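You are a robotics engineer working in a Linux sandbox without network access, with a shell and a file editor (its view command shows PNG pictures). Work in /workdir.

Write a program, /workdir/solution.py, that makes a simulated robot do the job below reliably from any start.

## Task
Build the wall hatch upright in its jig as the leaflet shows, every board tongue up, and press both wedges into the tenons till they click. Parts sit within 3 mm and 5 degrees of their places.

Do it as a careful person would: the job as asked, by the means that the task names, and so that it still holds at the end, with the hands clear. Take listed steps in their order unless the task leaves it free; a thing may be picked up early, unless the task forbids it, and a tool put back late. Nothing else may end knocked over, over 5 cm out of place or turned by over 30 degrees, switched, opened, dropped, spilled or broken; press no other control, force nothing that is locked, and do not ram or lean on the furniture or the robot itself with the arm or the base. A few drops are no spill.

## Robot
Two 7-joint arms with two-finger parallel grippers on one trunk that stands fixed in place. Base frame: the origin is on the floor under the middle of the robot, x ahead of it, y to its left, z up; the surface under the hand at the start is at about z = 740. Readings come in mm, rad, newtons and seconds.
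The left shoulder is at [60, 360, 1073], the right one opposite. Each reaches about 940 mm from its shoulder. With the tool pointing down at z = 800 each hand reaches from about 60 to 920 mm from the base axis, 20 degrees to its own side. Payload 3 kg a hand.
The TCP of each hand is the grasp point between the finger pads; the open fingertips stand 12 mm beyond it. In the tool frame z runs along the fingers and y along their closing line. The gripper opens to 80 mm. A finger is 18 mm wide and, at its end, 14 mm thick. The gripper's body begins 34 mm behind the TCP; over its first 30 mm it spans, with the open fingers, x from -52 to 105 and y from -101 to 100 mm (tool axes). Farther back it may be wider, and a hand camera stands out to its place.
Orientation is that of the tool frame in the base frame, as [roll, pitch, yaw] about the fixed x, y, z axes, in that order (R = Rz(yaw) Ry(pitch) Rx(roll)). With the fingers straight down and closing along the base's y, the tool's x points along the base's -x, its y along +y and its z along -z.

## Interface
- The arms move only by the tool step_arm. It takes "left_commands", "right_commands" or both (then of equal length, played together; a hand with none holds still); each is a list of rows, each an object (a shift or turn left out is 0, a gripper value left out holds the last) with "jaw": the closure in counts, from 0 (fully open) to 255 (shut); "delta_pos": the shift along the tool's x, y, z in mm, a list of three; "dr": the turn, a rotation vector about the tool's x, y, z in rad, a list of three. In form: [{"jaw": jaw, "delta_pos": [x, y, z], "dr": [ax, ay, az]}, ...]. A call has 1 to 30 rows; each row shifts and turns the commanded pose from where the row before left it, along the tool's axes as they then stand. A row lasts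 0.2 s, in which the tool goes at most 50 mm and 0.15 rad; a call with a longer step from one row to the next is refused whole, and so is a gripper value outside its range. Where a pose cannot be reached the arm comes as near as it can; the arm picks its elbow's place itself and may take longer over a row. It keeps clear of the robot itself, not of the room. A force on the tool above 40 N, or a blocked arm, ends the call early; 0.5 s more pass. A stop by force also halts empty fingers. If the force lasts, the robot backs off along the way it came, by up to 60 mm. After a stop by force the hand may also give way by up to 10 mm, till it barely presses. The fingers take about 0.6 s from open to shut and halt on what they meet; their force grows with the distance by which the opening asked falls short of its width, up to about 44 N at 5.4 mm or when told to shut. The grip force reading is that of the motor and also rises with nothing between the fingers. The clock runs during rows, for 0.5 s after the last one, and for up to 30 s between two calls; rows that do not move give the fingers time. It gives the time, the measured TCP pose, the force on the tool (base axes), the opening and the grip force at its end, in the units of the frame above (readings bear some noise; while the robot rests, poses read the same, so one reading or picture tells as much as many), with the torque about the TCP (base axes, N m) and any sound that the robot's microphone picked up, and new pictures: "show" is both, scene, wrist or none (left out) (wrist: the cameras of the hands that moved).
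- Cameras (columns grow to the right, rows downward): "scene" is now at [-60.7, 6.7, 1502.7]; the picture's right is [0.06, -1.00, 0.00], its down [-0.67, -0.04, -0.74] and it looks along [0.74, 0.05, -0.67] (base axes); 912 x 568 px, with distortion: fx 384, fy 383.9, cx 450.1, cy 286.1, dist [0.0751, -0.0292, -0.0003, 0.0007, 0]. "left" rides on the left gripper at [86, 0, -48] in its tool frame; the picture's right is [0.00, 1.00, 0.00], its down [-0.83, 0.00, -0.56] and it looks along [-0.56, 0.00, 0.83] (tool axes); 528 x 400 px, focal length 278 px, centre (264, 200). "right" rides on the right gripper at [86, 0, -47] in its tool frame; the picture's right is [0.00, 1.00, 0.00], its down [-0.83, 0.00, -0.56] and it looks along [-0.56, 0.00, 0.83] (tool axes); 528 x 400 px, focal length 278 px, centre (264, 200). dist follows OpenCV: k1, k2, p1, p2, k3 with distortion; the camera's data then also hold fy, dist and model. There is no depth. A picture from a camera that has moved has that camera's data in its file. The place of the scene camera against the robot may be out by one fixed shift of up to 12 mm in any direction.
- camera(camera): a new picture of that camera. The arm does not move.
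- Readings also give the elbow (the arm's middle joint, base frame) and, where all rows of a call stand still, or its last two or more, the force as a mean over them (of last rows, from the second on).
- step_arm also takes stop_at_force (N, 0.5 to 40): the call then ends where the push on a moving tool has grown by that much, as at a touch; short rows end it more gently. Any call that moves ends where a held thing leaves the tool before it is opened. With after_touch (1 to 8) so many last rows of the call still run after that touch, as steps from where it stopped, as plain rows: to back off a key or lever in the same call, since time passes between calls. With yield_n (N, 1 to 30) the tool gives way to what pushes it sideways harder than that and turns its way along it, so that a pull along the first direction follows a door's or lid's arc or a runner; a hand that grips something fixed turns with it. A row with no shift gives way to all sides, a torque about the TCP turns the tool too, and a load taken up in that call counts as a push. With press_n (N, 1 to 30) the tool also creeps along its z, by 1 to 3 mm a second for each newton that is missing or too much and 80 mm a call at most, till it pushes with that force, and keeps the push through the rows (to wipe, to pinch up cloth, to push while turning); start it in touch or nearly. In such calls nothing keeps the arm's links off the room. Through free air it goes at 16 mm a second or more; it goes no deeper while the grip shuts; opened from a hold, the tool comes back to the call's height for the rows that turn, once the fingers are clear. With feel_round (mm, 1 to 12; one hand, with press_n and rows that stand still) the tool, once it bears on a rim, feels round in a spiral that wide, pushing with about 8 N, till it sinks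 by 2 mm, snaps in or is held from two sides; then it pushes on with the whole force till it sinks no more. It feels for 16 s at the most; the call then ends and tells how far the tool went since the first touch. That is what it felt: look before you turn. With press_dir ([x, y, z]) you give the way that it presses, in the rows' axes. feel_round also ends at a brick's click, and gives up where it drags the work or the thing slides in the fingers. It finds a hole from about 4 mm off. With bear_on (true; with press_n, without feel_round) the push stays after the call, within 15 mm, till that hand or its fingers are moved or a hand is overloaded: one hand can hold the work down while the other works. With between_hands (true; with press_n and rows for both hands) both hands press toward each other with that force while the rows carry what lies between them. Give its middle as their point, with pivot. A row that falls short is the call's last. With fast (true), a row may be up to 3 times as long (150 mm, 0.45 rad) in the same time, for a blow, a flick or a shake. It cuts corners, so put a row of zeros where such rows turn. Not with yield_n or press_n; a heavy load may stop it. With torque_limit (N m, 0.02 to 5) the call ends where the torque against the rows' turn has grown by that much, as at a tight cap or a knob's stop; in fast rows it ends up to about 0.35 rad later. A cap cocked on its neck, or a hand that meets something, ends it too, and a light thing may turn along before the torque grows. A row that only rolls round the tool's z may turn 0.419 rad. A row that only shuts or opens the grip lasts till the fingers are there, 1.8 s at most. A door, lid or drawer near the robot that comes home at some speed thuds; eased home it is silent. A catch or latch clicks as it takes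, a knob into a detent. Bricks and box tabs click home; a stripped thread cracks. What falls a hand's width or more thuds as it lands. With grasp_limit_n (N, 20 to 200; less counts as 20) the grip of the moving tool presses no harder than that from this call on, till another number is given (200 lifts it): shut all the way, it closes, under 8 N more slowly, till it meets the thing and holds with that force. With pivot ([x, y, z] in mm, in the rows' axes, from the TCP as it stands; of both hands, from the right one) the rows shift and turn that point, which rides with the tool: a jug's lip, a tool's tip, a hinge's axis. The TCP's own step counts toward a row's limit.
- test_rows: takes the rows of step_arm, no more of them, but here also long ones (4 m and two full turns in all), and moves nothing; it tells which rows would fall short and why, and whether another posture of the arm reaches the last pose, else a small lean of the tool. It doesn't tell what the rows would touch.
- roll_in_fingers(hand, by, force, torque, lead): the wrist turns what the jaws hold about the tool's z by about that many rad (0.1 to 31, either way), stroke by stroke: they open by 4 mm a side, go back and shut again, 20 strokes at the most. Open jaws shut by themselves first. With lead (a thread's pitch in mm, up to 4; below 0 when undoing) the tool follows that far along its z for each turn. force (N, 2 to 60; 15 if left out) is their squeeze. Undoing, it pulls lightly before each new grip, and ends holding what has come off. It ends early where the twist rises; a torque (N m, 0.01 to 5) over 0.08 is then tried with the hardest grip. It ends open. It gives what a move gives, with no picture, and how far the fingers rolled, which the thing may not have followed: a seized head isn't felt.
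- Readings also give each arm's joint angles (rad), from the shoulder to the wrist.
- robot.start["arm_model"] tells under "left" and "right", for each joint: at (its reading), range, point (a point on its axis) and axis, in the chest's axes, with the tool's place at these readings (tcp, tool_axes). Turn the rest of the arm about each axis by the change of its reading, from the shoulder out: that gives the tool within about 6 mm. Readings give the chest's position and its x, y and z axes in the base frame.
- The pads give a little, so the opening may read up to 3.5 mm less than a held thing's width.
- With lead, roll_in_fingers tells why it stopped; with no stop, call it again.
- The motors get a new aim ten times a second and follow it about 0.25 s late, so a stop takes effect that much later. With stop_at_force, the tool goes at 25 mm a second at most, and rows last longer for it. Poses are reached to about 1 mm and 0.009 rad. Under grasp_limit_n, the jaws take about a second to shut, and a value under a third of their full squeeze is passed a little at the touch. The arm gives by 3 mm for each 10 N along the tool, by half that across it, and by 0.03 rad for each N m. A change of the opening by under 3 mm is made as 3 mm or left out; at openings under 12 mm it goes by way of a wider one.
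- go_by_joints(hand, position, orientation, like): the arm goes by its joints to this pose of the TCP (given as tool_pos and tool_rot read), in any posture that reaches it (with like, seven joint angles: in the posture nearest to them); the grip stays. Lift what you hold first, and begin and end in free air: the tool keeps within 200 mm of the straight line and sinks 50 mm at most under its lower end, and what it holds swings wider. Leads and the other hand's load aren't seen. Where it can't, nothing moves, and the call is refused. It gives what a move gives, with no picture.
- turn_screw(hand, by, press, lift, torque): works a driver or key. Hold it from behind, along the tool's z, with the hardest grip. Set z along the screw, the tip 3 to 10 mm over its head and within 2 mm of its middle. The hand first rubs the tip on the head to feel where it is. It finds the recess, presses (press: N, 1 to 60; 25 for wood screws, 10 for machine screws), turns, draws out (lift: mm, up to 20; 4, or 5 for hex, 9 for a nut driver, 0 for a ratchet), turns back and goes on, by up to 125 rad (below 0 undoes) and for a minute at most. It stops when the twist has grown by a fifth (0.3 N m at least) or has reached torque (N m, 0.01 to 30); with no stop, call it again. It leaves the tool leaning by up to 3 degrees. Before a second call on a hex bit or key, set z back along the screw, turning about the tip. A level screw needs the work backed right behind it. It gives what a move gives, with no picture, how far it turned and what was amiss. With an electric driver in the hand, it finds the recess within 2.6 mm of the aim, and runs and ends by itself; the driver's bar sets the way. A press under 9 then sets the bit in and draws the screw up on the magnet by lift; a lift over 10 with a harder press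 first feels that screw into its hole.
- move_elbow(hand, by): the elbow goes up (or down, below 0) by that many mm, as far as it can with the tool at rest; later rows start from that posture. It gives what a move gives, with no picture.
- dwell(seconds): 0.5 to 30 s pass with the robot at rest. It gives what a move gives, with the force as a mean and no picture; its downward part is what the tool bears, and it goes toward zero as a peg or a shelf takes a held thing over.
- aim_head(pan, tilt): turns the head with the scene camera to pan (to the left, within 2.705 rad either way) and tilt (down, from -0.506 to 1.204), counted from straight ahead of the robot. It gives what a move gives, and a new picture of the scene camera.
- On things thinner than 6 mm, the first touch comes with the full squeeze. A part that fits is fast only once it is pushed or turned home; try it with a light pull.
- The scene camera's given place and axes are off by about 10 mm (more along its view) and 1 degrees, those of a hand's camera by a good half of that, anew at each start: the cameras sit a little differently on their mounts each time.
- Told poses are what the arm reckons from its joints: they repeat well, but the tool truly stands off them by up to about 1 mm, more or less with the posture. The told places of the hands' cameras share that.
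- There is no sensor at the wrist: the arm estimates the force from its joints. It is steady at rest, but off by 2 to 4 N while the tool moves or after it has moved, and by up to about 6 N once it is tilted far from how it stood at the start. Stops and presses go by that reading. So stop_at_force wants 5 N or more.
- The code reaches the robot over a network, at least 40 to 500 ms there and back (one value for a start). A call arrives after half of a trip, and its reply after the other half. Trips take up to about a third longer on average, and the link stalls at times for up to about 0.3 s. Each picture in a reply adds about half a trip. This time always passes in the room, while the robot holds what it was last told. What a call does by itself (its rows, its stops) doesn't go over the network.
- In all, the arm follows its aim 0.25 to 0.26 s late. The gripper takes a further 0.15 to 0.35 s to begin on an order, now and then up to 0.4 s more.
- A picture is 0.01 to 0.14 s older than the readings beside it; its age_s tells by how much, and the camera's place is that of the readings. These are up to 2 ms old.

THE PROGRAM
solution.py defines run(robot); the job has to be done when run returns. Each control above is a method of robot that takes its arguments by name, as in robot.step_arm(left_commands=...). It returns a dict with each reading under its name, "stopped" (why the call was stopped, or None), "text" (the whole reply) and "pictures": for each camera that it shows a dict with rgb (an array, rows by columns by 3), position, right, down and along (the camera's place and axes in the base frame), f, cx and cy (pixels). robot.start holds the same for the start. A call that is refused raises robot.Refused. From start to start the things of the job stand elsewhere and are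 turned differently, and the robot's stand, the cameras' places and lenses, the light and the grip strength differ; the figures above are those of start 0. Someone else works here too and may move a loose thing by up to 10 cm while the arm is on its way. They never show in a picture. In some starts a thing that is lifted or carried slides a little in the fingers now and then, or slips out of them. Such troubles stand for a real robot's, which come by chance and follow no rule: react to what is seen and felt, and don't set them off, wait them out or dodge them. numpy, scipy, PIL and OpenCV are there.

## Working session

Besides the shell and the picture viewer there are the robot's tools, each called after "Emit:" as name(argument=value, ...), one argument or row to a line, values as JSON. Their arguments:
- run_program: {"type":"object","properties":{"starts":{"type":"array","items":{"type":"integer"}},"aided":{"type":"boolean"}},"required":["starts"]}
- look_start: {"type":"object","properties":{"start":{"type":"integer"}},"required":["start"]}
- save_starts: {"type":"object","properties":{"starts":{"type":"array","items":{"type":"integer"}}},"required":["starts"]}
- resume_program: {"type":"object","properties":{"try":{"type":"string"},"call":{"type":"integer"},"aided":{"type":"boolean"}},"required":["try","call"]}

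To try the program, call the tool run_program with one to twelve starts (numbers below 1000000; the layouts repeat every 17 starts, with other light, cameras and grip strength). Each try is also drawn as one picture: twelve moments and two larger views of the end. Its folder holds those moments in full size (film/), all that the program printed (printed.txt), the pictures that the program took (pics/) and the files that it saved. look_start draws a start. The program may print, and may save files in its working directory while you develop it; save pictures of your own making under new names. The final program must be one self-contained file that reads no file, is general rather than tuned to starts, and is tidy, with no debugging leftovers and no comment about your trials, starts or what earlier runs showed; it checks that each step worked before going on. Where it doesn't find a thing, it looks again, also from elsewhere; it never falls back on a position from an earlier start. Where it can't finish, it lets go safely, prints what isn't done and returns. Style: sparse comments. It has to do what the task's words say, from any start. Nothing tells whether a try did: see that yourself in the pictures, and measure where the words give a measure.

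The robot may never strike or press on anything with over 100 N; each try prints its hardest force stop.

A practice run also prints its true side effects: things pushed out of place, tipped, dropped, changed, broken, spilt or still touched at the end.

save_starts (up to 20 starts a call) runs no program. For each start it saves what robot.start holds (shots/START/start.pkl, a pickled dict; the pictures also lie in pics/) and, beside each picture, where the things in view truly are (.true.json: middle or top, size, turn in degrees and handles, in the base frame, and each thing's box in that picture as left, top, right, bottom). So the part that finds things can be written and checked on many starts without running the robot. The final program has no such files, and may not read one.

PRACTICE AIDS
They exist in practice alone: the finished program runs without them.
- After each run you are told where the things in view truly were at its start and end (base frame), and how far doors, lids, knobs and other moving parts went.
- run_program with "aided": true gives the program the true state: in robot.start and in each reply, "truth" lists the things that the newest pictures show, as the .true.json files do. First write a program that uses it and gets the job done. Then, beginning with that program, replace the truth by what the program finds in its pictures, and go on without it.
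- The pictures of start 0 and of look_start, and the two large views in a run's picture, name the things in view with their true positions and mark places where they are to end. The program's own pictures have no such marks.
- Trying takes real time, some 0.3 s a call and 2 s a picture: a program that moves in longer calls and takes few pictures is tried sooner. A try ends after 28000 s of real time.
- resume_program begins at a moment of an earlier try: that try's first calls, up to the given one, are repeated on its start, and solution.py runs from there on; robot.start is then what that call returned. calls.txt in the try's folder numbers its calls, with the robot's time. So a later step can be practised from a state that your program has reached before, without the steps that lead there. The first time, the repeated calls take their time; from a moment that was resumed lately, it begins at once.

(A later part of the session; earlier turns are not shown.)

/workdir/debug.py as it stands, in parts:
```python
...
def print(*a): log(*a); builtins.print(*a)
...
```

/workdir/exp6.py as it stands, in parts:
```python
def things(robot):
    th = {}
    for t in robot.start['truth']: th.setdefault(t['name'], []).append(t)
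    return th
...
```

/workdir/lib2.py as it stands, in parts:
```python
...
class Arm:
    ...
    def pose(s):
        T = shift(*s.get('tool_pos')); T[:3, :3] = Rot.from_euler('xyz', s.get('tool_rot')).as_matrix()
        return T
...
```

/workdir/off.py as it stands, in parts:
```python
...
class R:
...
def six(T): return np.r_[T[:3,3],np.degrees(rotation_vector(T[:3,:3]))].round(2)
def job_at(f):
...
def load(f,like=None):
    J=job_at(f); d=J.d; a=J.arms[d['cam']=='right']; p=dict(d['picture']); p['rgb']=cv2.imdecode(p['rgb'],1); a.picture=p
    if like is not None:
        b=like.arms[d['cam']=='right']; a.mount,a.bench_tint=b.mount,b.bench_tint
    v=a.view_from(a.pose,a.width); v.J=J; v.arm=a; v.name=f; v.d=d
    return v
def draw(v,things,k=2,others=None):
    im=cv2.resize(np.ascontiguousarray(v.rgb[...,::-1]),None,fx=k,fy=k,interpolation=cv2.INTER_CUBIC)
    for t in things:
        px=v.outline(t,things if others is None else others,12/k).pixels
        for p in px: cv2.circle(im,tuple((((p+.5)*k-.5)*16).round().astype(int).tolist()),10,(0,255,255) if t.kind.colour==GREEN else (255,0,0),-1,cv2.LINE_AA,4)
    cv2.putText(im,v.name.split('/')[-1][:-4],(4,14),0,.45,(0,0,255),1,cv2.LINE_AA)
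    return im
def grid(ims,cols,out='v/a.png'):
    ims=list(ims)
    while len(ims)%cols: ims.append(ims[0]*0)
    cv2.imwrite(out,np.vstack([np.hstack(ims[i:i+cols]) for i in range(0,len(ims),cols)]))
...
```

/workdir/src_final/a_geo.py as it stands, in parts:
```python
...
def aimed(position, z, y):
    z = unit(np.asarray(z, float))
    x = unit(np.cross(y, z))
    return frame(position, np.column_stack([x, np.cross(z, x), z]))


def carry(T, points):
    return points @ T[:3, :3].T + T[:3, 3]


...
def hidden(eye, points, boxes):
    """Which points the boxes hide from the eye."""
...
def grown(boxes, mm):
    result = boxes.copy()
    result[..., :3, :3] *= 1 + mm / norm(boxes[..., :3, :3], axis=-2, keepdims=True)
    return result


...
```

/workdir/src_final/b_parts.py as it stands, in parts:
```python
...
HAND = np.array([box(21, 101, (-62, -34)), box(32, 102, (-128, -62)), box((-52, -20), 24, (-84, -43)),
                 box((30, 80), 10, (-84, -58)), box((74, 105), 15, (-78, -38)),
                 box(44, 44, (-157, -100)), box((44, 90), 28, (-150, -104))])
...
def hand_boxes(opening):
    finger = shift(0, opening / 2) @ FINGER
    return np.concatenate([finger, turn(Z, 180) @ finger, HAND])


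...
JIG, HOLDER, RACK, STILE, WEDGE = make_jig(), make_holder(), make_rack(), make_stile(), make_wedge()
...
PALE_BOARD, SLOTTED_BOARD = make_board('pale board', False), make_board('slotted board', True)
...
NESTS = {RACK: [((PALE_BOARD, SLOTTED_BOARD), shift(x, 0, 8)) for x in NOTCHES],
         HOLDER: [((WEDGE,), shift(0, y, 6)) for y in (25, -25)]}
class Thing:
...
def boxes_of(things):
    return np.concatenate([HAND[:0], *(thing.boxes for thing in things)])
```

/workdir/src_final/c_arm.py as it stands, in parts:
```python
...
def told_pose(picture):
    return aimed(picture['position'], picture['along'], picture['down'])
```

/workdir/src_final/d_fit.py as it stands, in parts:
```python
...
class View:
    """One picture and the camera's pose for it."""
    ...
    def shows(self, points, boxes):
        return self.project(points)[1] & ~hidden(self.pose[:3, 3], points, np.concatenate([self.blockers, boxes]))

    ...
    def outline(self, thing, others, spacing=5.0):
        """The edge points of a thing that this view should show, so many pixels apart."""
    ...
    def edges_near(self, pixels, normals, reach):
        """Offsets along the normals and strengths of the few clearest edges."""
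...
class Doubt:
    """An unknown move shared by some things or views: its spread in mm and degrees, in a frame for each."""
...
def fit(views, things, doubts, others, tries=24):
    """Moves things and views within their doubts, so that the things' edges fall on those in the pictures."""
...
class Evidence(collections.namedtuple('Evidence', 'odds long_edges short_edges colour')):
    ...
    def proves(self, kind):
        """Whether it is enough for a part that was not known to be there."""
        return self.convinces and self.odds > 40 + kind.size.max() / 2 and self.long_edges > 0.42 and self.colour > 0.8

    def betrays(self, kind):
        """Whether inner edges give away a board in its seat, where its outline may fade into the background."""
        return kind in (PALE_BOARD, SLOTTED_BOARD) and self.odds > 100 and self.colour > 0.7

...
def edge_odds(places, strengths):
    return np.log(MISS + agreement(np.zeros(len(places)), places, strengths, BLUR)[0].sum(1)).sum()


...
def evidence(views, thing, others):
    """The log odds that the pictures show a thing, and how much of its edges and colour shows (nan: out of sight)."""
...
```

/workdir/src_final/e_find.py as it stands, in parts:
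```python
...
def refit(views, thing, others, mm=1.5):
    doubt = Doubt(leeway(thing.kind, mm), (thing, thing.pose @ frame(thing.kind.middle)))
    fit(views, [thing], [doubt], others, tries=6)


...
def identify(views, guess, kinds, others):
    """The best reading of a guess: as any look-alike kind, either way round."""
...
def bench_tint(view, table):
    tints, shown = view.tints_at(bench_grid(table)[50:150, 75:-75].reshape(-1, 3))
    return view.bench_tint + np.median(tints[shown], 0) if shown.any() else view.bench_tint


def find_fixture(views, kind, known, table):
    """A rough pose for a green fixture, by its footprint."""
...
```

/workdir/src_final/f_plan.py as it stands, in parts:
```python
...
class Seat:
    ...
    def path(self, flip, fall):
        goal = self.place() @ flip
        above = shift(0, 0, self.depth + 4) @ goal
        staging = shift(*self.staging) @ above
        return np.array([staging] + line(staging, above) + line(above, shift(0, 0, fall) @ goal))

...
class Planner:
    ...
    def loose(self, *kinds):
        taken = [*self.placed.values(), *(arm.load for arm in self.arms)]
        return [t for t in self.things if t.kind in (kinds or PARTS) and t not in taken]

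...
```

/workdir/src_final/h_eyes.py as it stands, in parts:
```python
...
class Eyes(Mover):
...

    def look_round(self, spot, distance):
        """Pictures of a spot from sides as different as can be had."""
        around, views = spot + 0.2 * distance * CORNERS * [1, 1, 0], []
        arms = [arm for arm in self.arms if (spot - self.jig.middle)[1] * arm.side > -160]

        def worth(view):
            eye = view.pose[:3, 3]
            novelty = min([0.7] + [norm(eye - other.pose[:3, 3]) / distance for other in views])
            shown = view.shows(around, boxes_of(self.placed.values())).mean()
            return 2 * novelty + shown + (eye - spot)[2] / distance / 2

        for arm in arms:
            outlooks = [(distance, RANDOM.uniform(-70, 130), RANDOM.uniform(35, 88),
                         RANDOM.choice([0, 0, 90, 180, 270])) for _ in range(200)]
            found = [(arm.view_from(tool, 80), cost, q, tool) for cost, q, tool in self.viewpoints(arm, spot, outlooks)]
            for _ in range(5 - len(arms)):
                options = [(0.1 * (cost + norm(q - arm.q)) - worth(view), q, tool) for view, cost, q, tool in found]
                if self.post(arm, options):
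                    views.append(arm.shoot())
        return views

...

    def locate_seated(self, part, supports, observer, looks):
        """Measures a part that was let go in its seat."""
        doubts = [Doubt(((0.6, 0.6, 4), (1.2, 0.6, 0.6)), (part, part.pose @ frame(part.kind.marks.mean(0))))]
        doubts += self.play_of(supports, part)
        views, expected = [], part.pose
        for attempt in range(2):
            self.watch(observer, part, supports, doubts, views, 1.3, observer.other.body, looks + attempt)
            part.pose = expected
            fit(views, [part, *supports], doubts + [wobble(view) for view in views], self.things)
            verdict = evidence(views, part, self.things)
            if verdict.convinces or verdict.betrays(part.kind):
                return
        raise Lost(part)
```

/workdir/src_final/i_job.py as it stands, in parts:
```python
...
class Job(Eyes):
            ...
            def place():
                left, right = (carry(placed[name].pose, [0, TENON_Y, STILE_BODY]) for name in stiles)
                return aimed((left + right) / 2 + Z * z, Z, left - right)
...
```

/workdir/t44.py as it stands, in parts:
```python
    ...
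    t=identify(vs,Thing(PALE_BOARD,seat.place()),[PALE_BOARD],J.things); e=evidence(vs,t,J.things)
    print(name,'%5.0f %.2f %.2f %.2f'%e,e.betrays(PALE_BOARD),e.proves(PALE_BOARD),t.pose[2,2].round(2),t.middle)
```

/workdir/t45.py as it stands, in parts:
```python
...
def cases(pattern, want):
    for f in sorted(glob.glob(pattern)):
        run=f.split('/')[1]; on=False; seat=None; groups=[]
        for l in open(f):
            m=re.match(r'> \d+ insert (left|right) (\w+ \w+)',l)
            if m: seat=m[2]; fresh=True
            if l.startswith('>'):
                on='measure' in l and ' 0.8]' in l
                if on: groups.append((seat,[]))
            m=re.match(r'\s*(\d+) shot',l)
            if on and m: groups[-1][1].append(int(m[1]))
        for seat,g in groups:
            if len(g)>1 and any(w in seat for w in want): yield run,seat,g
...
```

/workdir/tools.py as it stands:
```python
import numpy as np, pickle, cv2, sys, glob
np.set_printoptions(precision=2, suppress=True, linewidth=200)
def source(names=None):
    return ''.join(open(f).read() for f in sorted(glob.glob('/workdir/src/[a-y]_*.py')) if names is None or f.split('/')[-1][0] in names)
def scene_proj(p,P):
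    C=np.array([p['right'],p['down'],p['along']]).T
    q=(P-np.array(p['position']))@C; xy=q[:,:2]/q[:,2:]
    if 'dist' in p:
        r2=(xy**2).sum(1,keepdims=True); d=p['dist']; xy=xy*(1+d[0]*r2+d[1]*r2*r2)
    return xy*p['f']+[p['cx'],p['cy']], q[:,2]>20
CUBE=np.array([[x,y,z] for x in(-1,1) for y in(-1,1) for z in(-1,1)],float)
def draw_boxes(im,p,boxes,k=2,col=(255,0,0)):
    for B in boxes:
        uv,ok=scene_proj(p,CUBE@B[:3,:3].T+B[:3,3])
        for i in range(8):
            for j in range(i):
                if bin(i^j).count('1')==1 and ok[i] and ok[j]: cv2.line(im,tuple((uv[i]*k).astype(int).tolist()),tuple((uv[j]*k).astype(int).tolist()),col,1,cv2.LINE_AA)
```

```bash
cd /workdir && export OMP_NUM_THREADS=1 OPENBLAS_NUM_THREADS=1; cat > rp.py <<'EOF'
from off import *
# replay of a run of the final build from its pics
class Replay:
    def __init__(s,run):
        s.M={int(os.path.basename(f).split('_')[0]):f for f in sorted(glob.glob(f'runs/{run}/pics/*.png')) if 'scene' not in f and '/000_' not in f}
        r=R(); r.start=pickle.load(open('shots/0/start.pkl','rb')); s.J=J=Job(r)
        s.NOM={a.name:a.mount.copy() for a in J.arms}
        for a in J.arms:
            ns=[n for n in s.M if a.name in s.M[n]][:5]; views=[s.view(n) for n in ns]
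            a.bench_tint=bench_tint(views[0],740)
            for v in views: v.bench_tint=a.bench_tint
            jig=find_fixture(views,JIG,[],740)
            fit(views,[jig],[Doubt(((6,6,1),(0,0,2)),(jig,jig.pose)),Doubt((7,.6),*((v,v.pose) for v in views))]+[Doubt((.5,.1),(v,v.tool)) for v in views],[])
            m=np.mean([inv(v.tool)@v.pose for v in views],0); a.mount=aimed(m[:3,3],m[:3,2],m[:3,1]); J.jig=jig
        J.things=[J.jig]; s.seats=[x for st in J.steps for x in st]
    def view(s,n):
        f=s.M[n]; a=s.J.arms['right' in f]; p=json.load(open(f[:-3]+'json')); p['rgb']=cv2.imread(f)[...,::-1].copy(); tool=told_pose(p)@inv(s.NOM[a.name])
        v=View(p,tool@a.mount,tool@hand_boxes(80)[:6],a.bench_tint); v.name=f'x/{n}____'; v.tool=tool; v.arm=a; return v
    def build(s,upto):
        J=s.J; J.things=[J.jig]; J.placed.clear()
        for x in s.seats[:upto]:
            t=Thing(x.kind,x.place()); J.things.append(t); J.placed[x.name]=t
EOF
cat > t52.py <<'EOF'
from rp import *
P=Replay('032_start6015'); J=P.J; ims=[]
for ns in ([327,329,331,333],[335,338,341,344],[346,350,356,360,362,365],[372,377],[372,377,378,380],[385,391,394,396,402,405],[408,412,413,416],[421,426,430,433,438,442],[445,447,448,450],[456,461,466,469,477,482]):
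    P.build(5); vs=[P.view(n) for n in ns]; t=Thing(PALE_BOARD,P.seats[5].place()); p0=t.pose
    e0=evidence(vs,t,J.things); refit(vs,t,J.things); e=evidence(vs,t,J.things)
    print(ns,'as is E(%d %.2f %.2f %.2f)'%e0,'refit E(%d %.2f %.2f %.2f)'%e,six(inv(p0)@t.pose),[int(evidence([v],t,J.things).odds) for v in vs])
    if len(ns)==6 and len(ims)<12: ims+=[draw(v,[t],1.1,J.things) for v in vs]
grid(ims,3)
EOF
python t52.py
```

```text
[327, 329, 331, 333] as is E(5 nan nan 0.42) refit E(4 nan nan 0.39) [-1.29 -0.02 -0.21 -0.07  2.67  0.04] [0, 0, 1, 3]
[335, 338, 341, 344] as is E(0 nan nan nan) refit E(0 nan nan nan) [ 0. -0.  0.  0.  0.  0.] [0, 0, 0, 0]
[346, 350, 356, 360, 362, 365] as is E(92 0.39 nan 0.99) refit E(107 0.29 nan 0.99) [ 0.85 -0.17 -2.73 -0.48 -1.8  -0.03] [-28, 0, -136, 121, 342, -190]
[372, 377] as is E(-246 0.14 nan 0.52) refit E(-58 0.33 nan 0.25) [ 1.23  0.07  1.    0.24 -9.43  0.01] [-204, 146]
[372, 377, 378, 380] as is E(-441 0.18 nan 0.71) refit E(-168 0.28 nan 0.45) [ 1.27  0.03  0.79  0.12 -9.35  0.03] [-220, 114, 125, -187]
[385, 391, 394, 396, 402, 405] as is E(-466 0.23 nan 0.73) refit E(217 0.29 nan 0.75) [-1.17 -1.07  1.07 -0.3  -9.52  0.25] [438, 47, -28, -52, -222, 34]
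[408, 412, 413, 416] as is E(-591 0.19 nan 0.99) refit E(-263 0.36 nan 0.99) [-1.6   0.04  0.44  0.12  0.32 -0.03] [-271, 235, 232, -460]
[421, 426, 430, 433, 438, 442] as is E(-219 0.19 nan 0.61) refit E(468 0.23 nan 0.85) [ 1.93  0.05 -3.98  0.19 -9.52  0.07] [214, 0, -88, 0, 181, 161]
[445, 447, 448, 450] as is E(-321 0.18 nan 0.46) refit E(116 0.34 nan 0.31) [ 1.52 -0.01 -0.27 -0.04 -9.15 -0.09] [-246, 160, 139, 64]
[456, 461, 466, 469, 477, 482] as is E(-252 0.20 nan 0.66) refit E(-279 0.11 nan 0.58) [-0.26  0.18 -1.    0.55 -1.45  0.7 ] [-16, 0, -77, 0, -121, -64]
```

View /workdir/v/a.png

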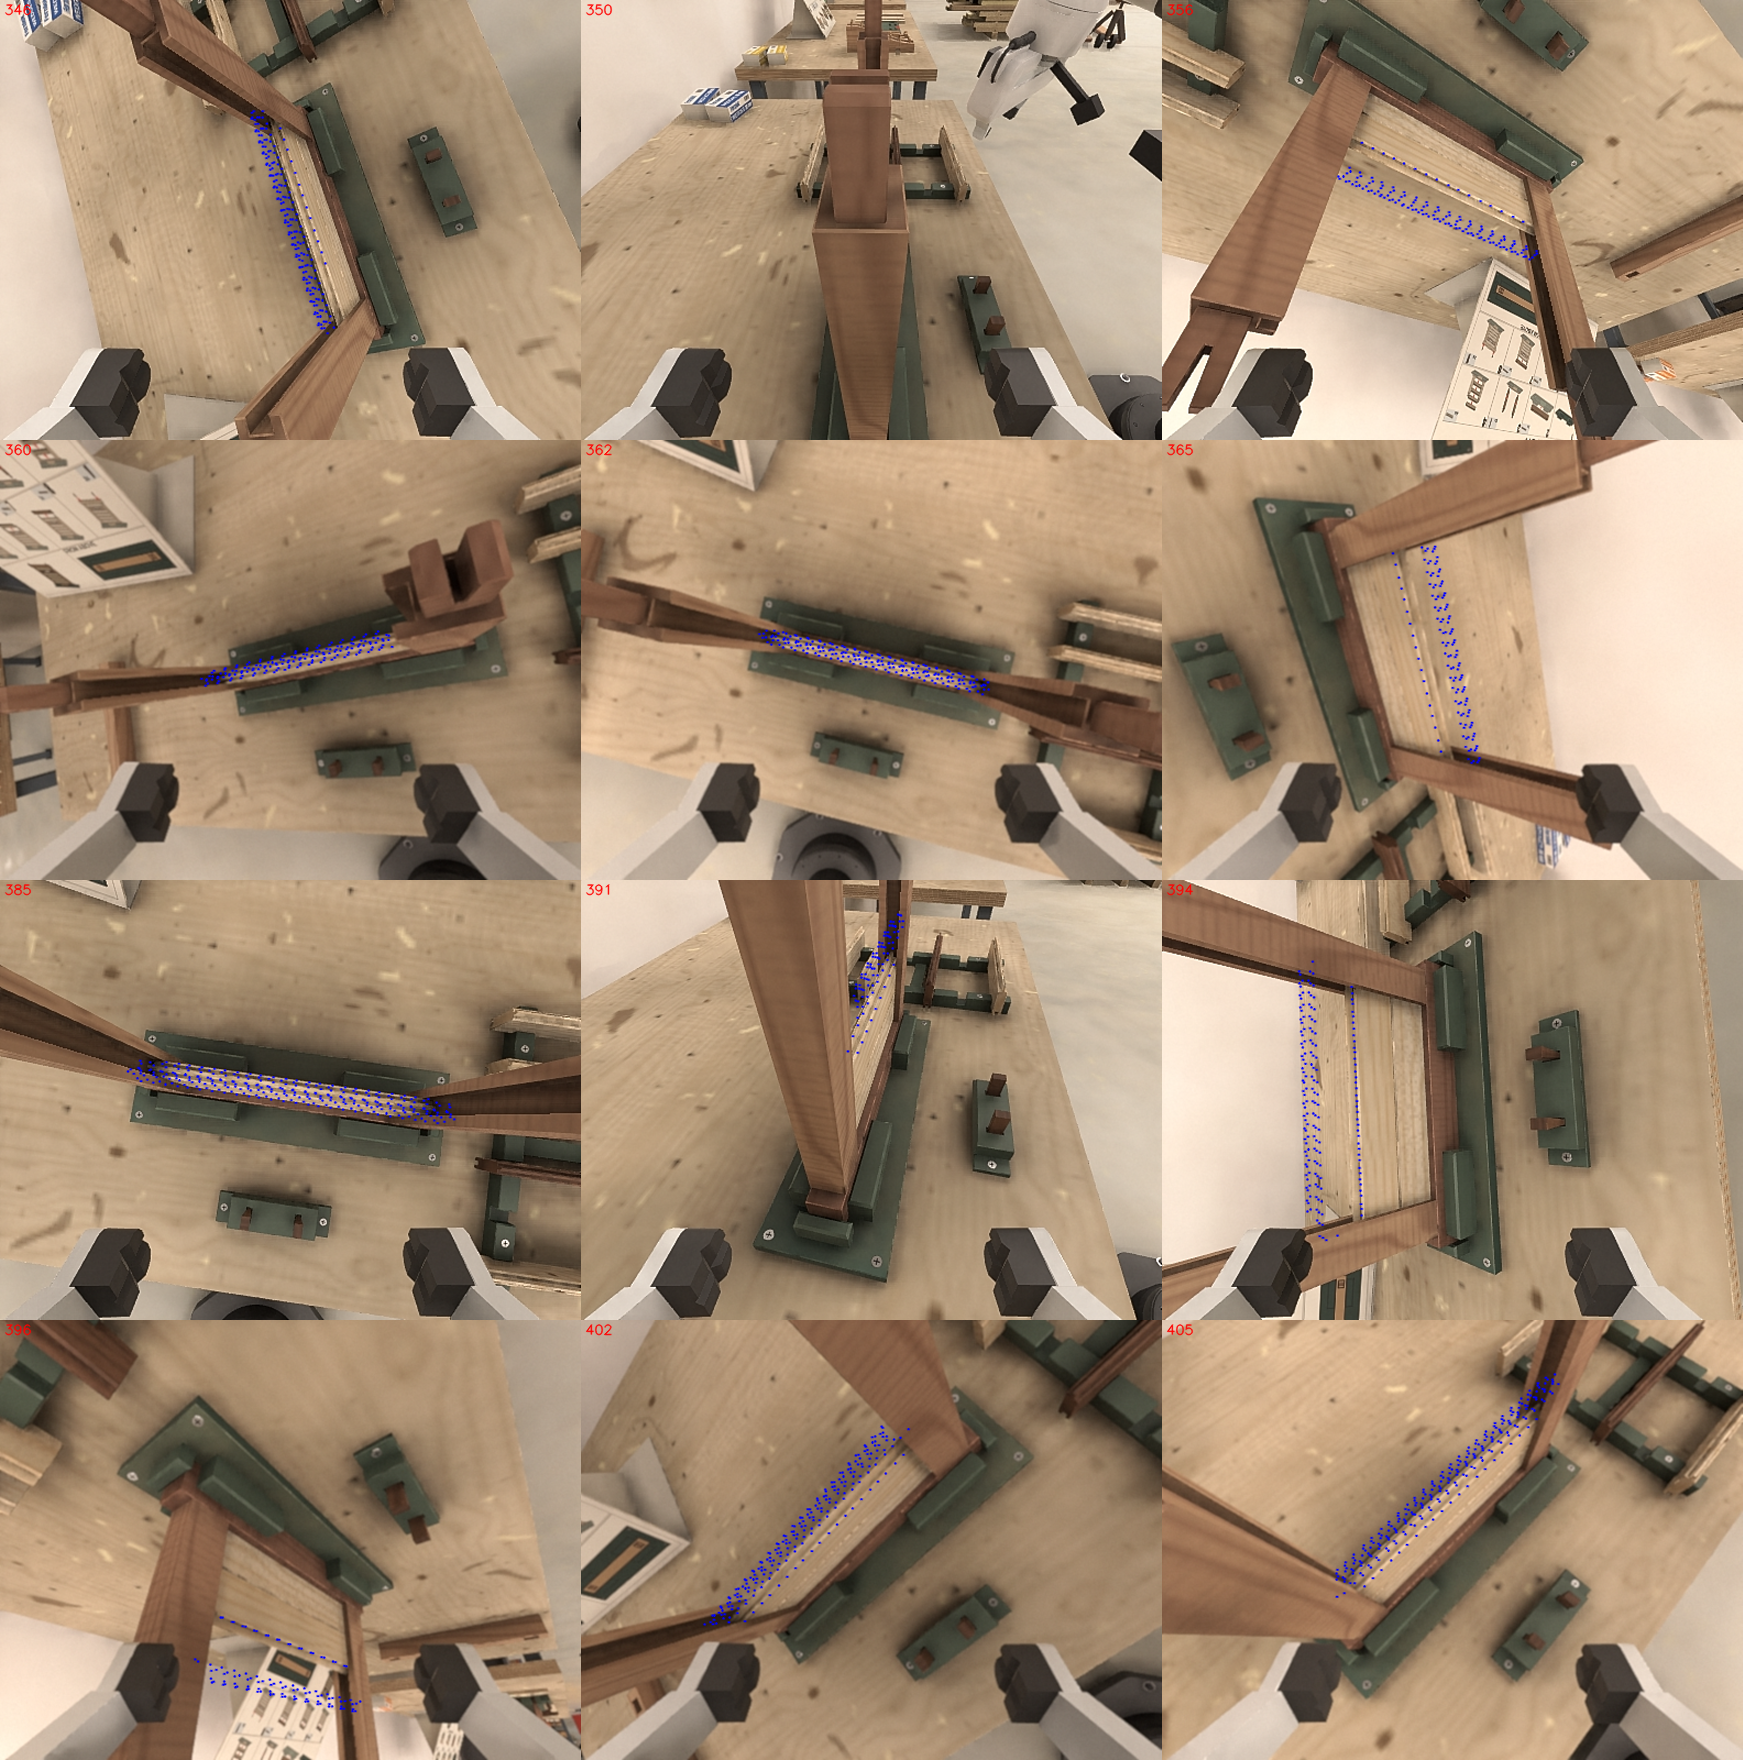

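```bash
cd /workdir; export OMP_NUM_THREADS=1 OPENBLAS_NUM_THREADS=1; grep -n "def hidden" -A16 src/a_geo.py; cat > t53.py <<'EOF'
from rp import *
import re
def free_odds(views,thing,others):
    tot=0; n=0; behind=grown(boxes_of(t for t in others if t is not thing),3)
    for view in views:
        line,eye=view.outline(thing,others),view.pose[:3,3]
        if not len(line.points): continue
        free=~hidden(eye,eye+3*(line.points-eye),behind)
        if free.any(): tot+=edge_odds(*view.edges_near(line.pixels[free],line.normals[free],3)); n+=free.sum()
    return tot,n
def test(J,vs,seat,things,label,tag):
    t=Thing(seat.kind,seat.place())
    fit(vs,[t],[Doubt(((0.8,0.8,2),(1.2,0.6,0.6)),(t,t.pose))],things,tries=6)
    e=evidence(vs,t,things); f=free_odds(vs,t,things)
    print(label,tag,seat.name[-1],len(vs),'%5.0f %.2f %.2f %.2f'%e,'%5.0f %d'%f,int(e.convinces),int(e.proves(t.kind)),flush=True)
def logged(pattern):
  for f in sorted(glob.glob(pattern)):
    run=f.split('/')[1]; on=None; groups=[]
    for l in open(f):
        if l.startswith('>'):
            on='look' if 'look_round' in l else 'loc' if 'locate_seated' in l and 'board' in l.split('[')[0] else None
            if on: groups.append((on,[]))
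        m=re.match(r'\s*(\d+) shot',l)
        if on and m: groups[-1][1].append(int(m[1]))
    for what,g in groups:
        if len(g)<1+(what=='look'): continue
        try: J=job_at(pk(run,g[0]))
        except IndexError: continue
        k=len(J.placed)
        if not 3<=k<=8: continue
        vs=[load(pk(run,n)) for n in g]; seats=[s for st in J.steps for s in st]; mid=carry(seats[k].place(),PALE_BOARD.middle)
        tag=f'{what} {run} {g[0]}'
        if what=='look':
            if not any(v.shows(mid[None],HAND[:0])[0] for v in vs): continue
            filled=any('board' in u['name'] and norm(mid-u['centre'])<10 for v in vs for u in v.d['truth'] or [])
            test(J,vs,seats[k],J.things,'filled' if filled else 'empty',tag)
            if k>3: test(J,vs,seats[k-1],[t for t in J.things if t is not J.placed[seats[k-1].name]],'filled',tag)
        else:
            part=min(J.loose(),key=lambda t:norm(t.middle-mid))
            test(J,vs,seats[k],[t for t in J.things if t is not part],'filled',tag)
            if k<8: test(J,vs,seats[k+1],J.things,'empty',tag)
if sys.argv[1]=='rp':
    P=Replay('032_start6015'); J=P.J
    for ns in ([346,350,356,360,362,365],[372,377],[372,377,378,380],[385,391,394,396,402,405],[408,412,413,416],[421,426,430,433,438,442],[445,447,448,450],[456,461,466,469,477,482]):
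        P.build(5); vs=[P.view(n) for n in ns]; test(J,vs,P.seats[5],J.things,'empty',f'look 6015 {ns[0]}')
        P.build(4); test(J,vs,P.seats[4],J.things,'filled',f'look 6015 {ns[0]}')
    import t40; J=t40.J; seats=[s for st in J.steps for s in st]
    for ns in ([337],[337,341],[337,341,342,345],[352,354,357,361,368,373],[376,380,385,390,392,394]):
        vs=[t40.view(n) for n in ns]
        t40.build(6); test(J,vs,seats[6],J.things,'filled',f'look 5004 {ns[0]}')
        t40.build(7); test(J,vs,seats[7],J.things,'empty',f'look 5004 {ns[0]}')
else:
    for p in sys.argv[1:]: logged(p)
EOF
python t53.py rp; (python t53.py 'runs/02[1-6]*/log.txt' > v/s_a.txt & python t53.py 'runs/02[79]*/log.txt' 'runs/030*/log.txt' > v/s_b.txt; wait); wc -l v/s_?.txt
```

```text
104:def hidden(eye, points, boxes):
105-    """Which points the boxes hide from the eye."""
106-    result = np.zeros(len(points), bool)
107-    for B in inv(boxes):
108-        start = carry(B, eye)
109-        way = carry(B, points) - start + 1e-9
110-        a, b = (-1 - start) / way, (1 - start) / way
111-        enter, leave = np.minimum(a, b).max(1), np.maximum(a, b).min(1)
112-        result |= (enter < leave) & (enter < 1) & (enter > 0)
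113-    return result
114-
115-
116-def grown(boxes, mm):
117-    result = boxes.copy()
118-    result[..., :3, :3] *= 1 + mm / norm(boxes[..., :3, :3], axis=-2, keepdims=True)
119-    return result
120-
empty look 6015 346 3 6   103 0.29 nan 0.99  -442 688 0 0
filled look 6015 346 2 6   830 0.36 nan 1.00   246 430 1 0
empty look 6015 372 3 2  -156 0.15 nan 0.43  -227 342 0 0
filled look 6015 372 2 2   296 0.44 nan 1.00    64 211 1 1
empty look 6015 372 3 4  -244 0.19 nan 0.63  -411 656 0 0
filled look 6015 372 2 4   576 0.42 nan 1.00   153 418 1 1
empty look 6015 385 3 6  -378 0.21 nan 0.76  -596 1075 0 0
filled look 6015 385 2 6  1091 0.51 nan 1.00   223 418 1 1
empty look 6015 408 3 4  -285 0.36 nan 0.99  -725 826 0 0
filled look 6015 408 2 4   634 0.49 nan 1.00    88 369 1 1
empty look 6015 421 3 6   181 0.30 nan 0.67  -160 223 0 0
filled look 6015 421 2 6  1016 0.70 nan 1.00   164 209 1 1
empty look 6015 445 3 4  -177 0.18 nan 0.41  -331 477 0 0
filled look 6015 445 2 4   605 0.51 nan 1.00   138 212 1 1
empty look 6015 456 3 6  -282 0.11 nan 0.61  -282 615 0 0
filled look 6015 456 2 6   885 0.58 nan 1.00   133 188 1 1
left [6, 10, 13, 15, 19] Evidence(odds=np.float64(2171.938768964267), long_edges=np.float64(0.6122339530721816), short_edges=np.float64(0.5193114625234636), colour=np.float64(1.0)) [786.32  -0.67 752.57   0.     0.    -0.08] [0.09 0.13]
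right [33, 37, 40, 42, 46] Evidence(odds=np.float64(3519.9328285527554), long_edges=np.float64(0.7224578196325654), short_edges=np.float64(0.601530811527357), colour=np.float64(1.0)) [785.35   0.19 752.54   0.     0.    -0.12] [0.1  0.15]
filled look 5004 337 4 1    74 0.33 nan 1.00    53 205 1 0
empty look 5004 337 5 1  -210 0.02 nan 0.00  -228 261 0 0
filled look 5004 337 4 2   109 0.29 nan 1.00    78 413 0 0
empty look 5004 337 5 2  -423 0.11 0.01 0.08  -403 514 0 0
filled look 5004 337 4 4   213 0.31 nan 1.00   150 640 0 0
empty look 5004 337 5 4  -607 0.13 0.09 0.17  -573 794 0 0
filled look 5004 352 4 6   761 0.36 nan 0.98   459 1217 1 0
empty look 5004 352 5 6  -761 0.10 nan 0.18  -779 951 0 0
filled look 5004 376 4 6     7 0.18 nan 1.00    20 32 0 0
empty look 5004 376 5 6     0 nan nan nan     0 0 0 0
  424 v/s_a.txt
  389 v/s_b.txt
  813 total
```

```bash
cd /workdir && cat > t54.py <<'EOF'
import numpy as np
rows=[l.split() for f in ('v/s_a.txt','v/s_b.txt') for l in open(f)]
for what in ('loc','look'):
  for label in ('empty','filled'):
    R=[r for r in rows if r[0]==label and r[1]==what]; A=np.array([[float(x) for x in r[6:]] for r in R])
    odds,lng,sh,col,fo,n,conv,prov=A.T; old=(odds>100)&(col>.7); 
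    print(what,label,len(R),'convinces',int(conv.sum()),'proves',int(prov.sum()),'betrays(old)',old.sum(),'free odds pct',np.percentile(fo,[0,2,10,50,90,98,100]).round())
    for th in (0,20,40,60): print('    free>%d & colour'%th,((fo>th)&(col>.7)).sum(),' and old',((fo>th)&old).sum())
    order=np.argsort(-fo if label=='empty' else fo)
    for i in order[:5]: print('      ',' '.join(R[i]))
    if label=='empty':
        for i in np.nonzero((conv>0)|old)[0][:14]: print('    FP',' '.join(R[i]))
EOF
python t54.py
```

```text
loc empty 263 convinces 2 proves 0 betrays(old) 1 free odds pct [-1353.  -812.  -644.  -320.  -177.   -84.     8.]
    free>0 & colour 1  and old 1
    free>20 & colour 0  and old 0
    free>40 & colour 0  and old 0
    free>60 & colour 0  and old 0
       empty loc 029_start116 309 3 2 144 0.44 nan 0.78 8 29 1 0
       empty loc 029_start104 447 6 1 11 nan nan 0.00 -7 7 0 0
       empty loc 030_start109 323 3 2 47 0.36 nan 0.51 -14 265 0 0
       empty loc 021_start1 410 4 2 48 0.19 nan 0.40 -22 21 0 0
       empty loc 030_start105 265 2 2 -109 0.16 nan 0.30 -70 97 0 0
    FP empty loc 029_start108 291 3 2 93 0.39 nan 0.95 -82 163 1 0
    FP empty loc 029_start116 309 3 2 144 0.44 nan 0.78 8 29 1 0
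loc filled 313 convinces 305 proves 287 betrays(old) 307 free odds pct [-1254.  -208.   133.   253.   461.   566.   790.]
    free>0 & colour 305  and old 305
    free>20 & colour 305  and old 305
    free>40 & colour 303  and old 303
    free>60 & colour 302  and old 302
       filled loc 021_start4 635 5 3 -1333 0.03 0.09 0.05 -1254 1411 0 0
       filled loc 021_start4 686 5 3 -999 0.07 0.02 0.08 -1065 1293 0 0
       filled loc 021_start5 761 5 3 -995 0.14 0.04 0.02 -989 1364 0 0
       filled loc 022_start2 891 6 3 -801 0.10 nan 0.23 -674 1048 0 0
       filled loc 029_start108 353 2 4 -207 0.21 nan 0.53 -323 585 0 0
look empty 73 convinces 1 proves 0 betrays(old) 2 free odds pct [-956. -785. -508.  -16.    1.   21.   27.]
    free>0 & colour 1  and old 0
    free>20 & colour 0  and old 0
    free>40 & colour 0  and old 0
    free>60 & colour 0  and old 0
       empty look 021_start4 409 2 4 48 0.60 nan 0.16 27 53 0 0
       empty look 023_start7 265 2 4 40 0.37 nan 0.47 27 64 0 0
       empty look 021_start2 398 2 4 22 0.51 nan 0.59 13 57 0 0
       empty look 027_start114 250 1 4 56 0.51 nan 0.71 8 89 0 0
       empty look 021_start4 848 5 4 4 nan nan 0.51 3 8 0 0
    FP empty look 029_start108 300 2 6 232 0.38 nan 0.85 -431 567 1 0
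    FP empty look 029_start108 331 2 6 167 0.44 nan 0.75 -406 543 0 0
look filled 164 convinces 108 proves 69 betrays(old) 85 free odds pct [-634. -188.  -36.   86.  563.  782. 1092.]
    free>0 & colour 111  and old 78
    free>20 & colour 98  and old 77
    free>40 & colour 81  and old 71
    free>60 & colour 72  and old 69
       filled look 030_start107 484 5 6 -269 0.29 0.44 0.35 -634 1515 0 0
       filled look 022_start2 903 5 6 -972 0.25 0.03 0.19 -340 523 0 0
       filled look 030_start111 576 5 6 122 0.37 0.49 0.38 -239 671 0 0
       filled look 022_start2 1084 5 6 -569 0.23 0.09 0.29 -193 377 0 0
       filled look 029_start5004 378 3 6 -259 0.19 nan 0.98 -173 606 0 0
```

```bash
cd /workdir && export OMP_NUM_THREADS=1 OPENBLAS_NUM_THREADS=1; cat > t55.py <<'EOF'
from rp import *
P=Replay('032_start6015'); J=P.J
sv=[P.view(n) for n in list(P.M)[:18]]
P.build(5); known=list(J.things)
rack=find_fixture(sv,RACK,[J.jig],740); fit(sv,[rack],[Doubt(((3,3,.3),(0,0,1.5)),(rack,rack.pose))],[J.jig]); print(six(rack.pose)); known.append(rack)
nest=sorted([rack.pose@p for _,p in NESTS[RACK]],key=lambda p:p[0,3])
known+=[Thing(SLOTTED_BOARD,nest[2]),Thing(PALE_BOARD,nest[4]),Thing(PALE_BOARD,nest[5])]
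ims=[]
for ns in ([320],[327,329,331,333],[335,338,341,344],[346,350,356,360,362,365],[456,461,466,469,477,482],[488]):
    vs=[P.view(n) for n in ns]; t=identify(vs,Thing(PALE_BOARD,nest[0]),[PALE_BOARD],known); e=evidence(vs,t,known)
    u=Thing(PALE_BOARD,nest[0]); refit(vs,u,known)
    print(ns,'E(%d %.2f %.2f %.2f)'%e,e.proves(PALE_BOARD),six(inv(nest[0])@t.pose),'| upright E(%d %.2f %.2f %.2f)'%evidence(vs,u,known),six(inv(nest[0])@u.pose))
    if len(ns)==4: ims+=[draw(v,[t],.9,known) for v in vs]
grid(ims,4)
EOF
python t55.py
```

```text
[ 769.51 -306.49  741.07    0.      0.     -0.14]
[320] E(335 0.56 0.28 1.00) True [ 0.42  0.52  0.23 -0.3  -0.08  0.14] | upright E(335 0.56 0.28 1.00) [ 0.42  0.52  0.23 -0.3  -0.08  0.14]
[327, 329, 331, 333] E(551 0.51 0.26 0.99) True [   0.62   -1.87   37.63 -179.15   -0.35    1.39] | upright E(607 0.39 0.20 0.98) [-0.59 -1.49  0.05  0.23  5.18  0.19]
[335, 338, 341, 344] E(1077 0.60 0.20 0.99) False [ 0.45 -1.82  0.64  0.22  0.14  0.17] | upright E(1077 0.60 0.20 0.99) [ 0.45 -1.82  0.64  0.22  0.14  0.17]
[346, 350, 356, 360, 362, 365] E(120 0.60 0.54 0.96) False [-0.05 -0.06 -0.37  0.14  1.69 -0.02] | upright E(120 0.60 0.54 0.96) [-0.05 -0.06 -0.37  0.14  1.69 -0.02]
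[456, 461, 466, 469, 477, 482] E(151 0.60 0.50 0.94) True [-0.27  0.19 -0.77  0.05  0.84  0.09] | upright E(151 0.60 0.50 0.94) [-0.27  0.19 -0.77  0.05  0.84  0.09]
[488] E(596 0.61 0.12 0.96) False [ 1.04 -0.93  0.46 -0.67 -0.26  0.2 ] | upright E(595 0.61 0.13 0.96) [ 1.03 -0.96  0.48 -0.67 -0.24  0.2 ]
```

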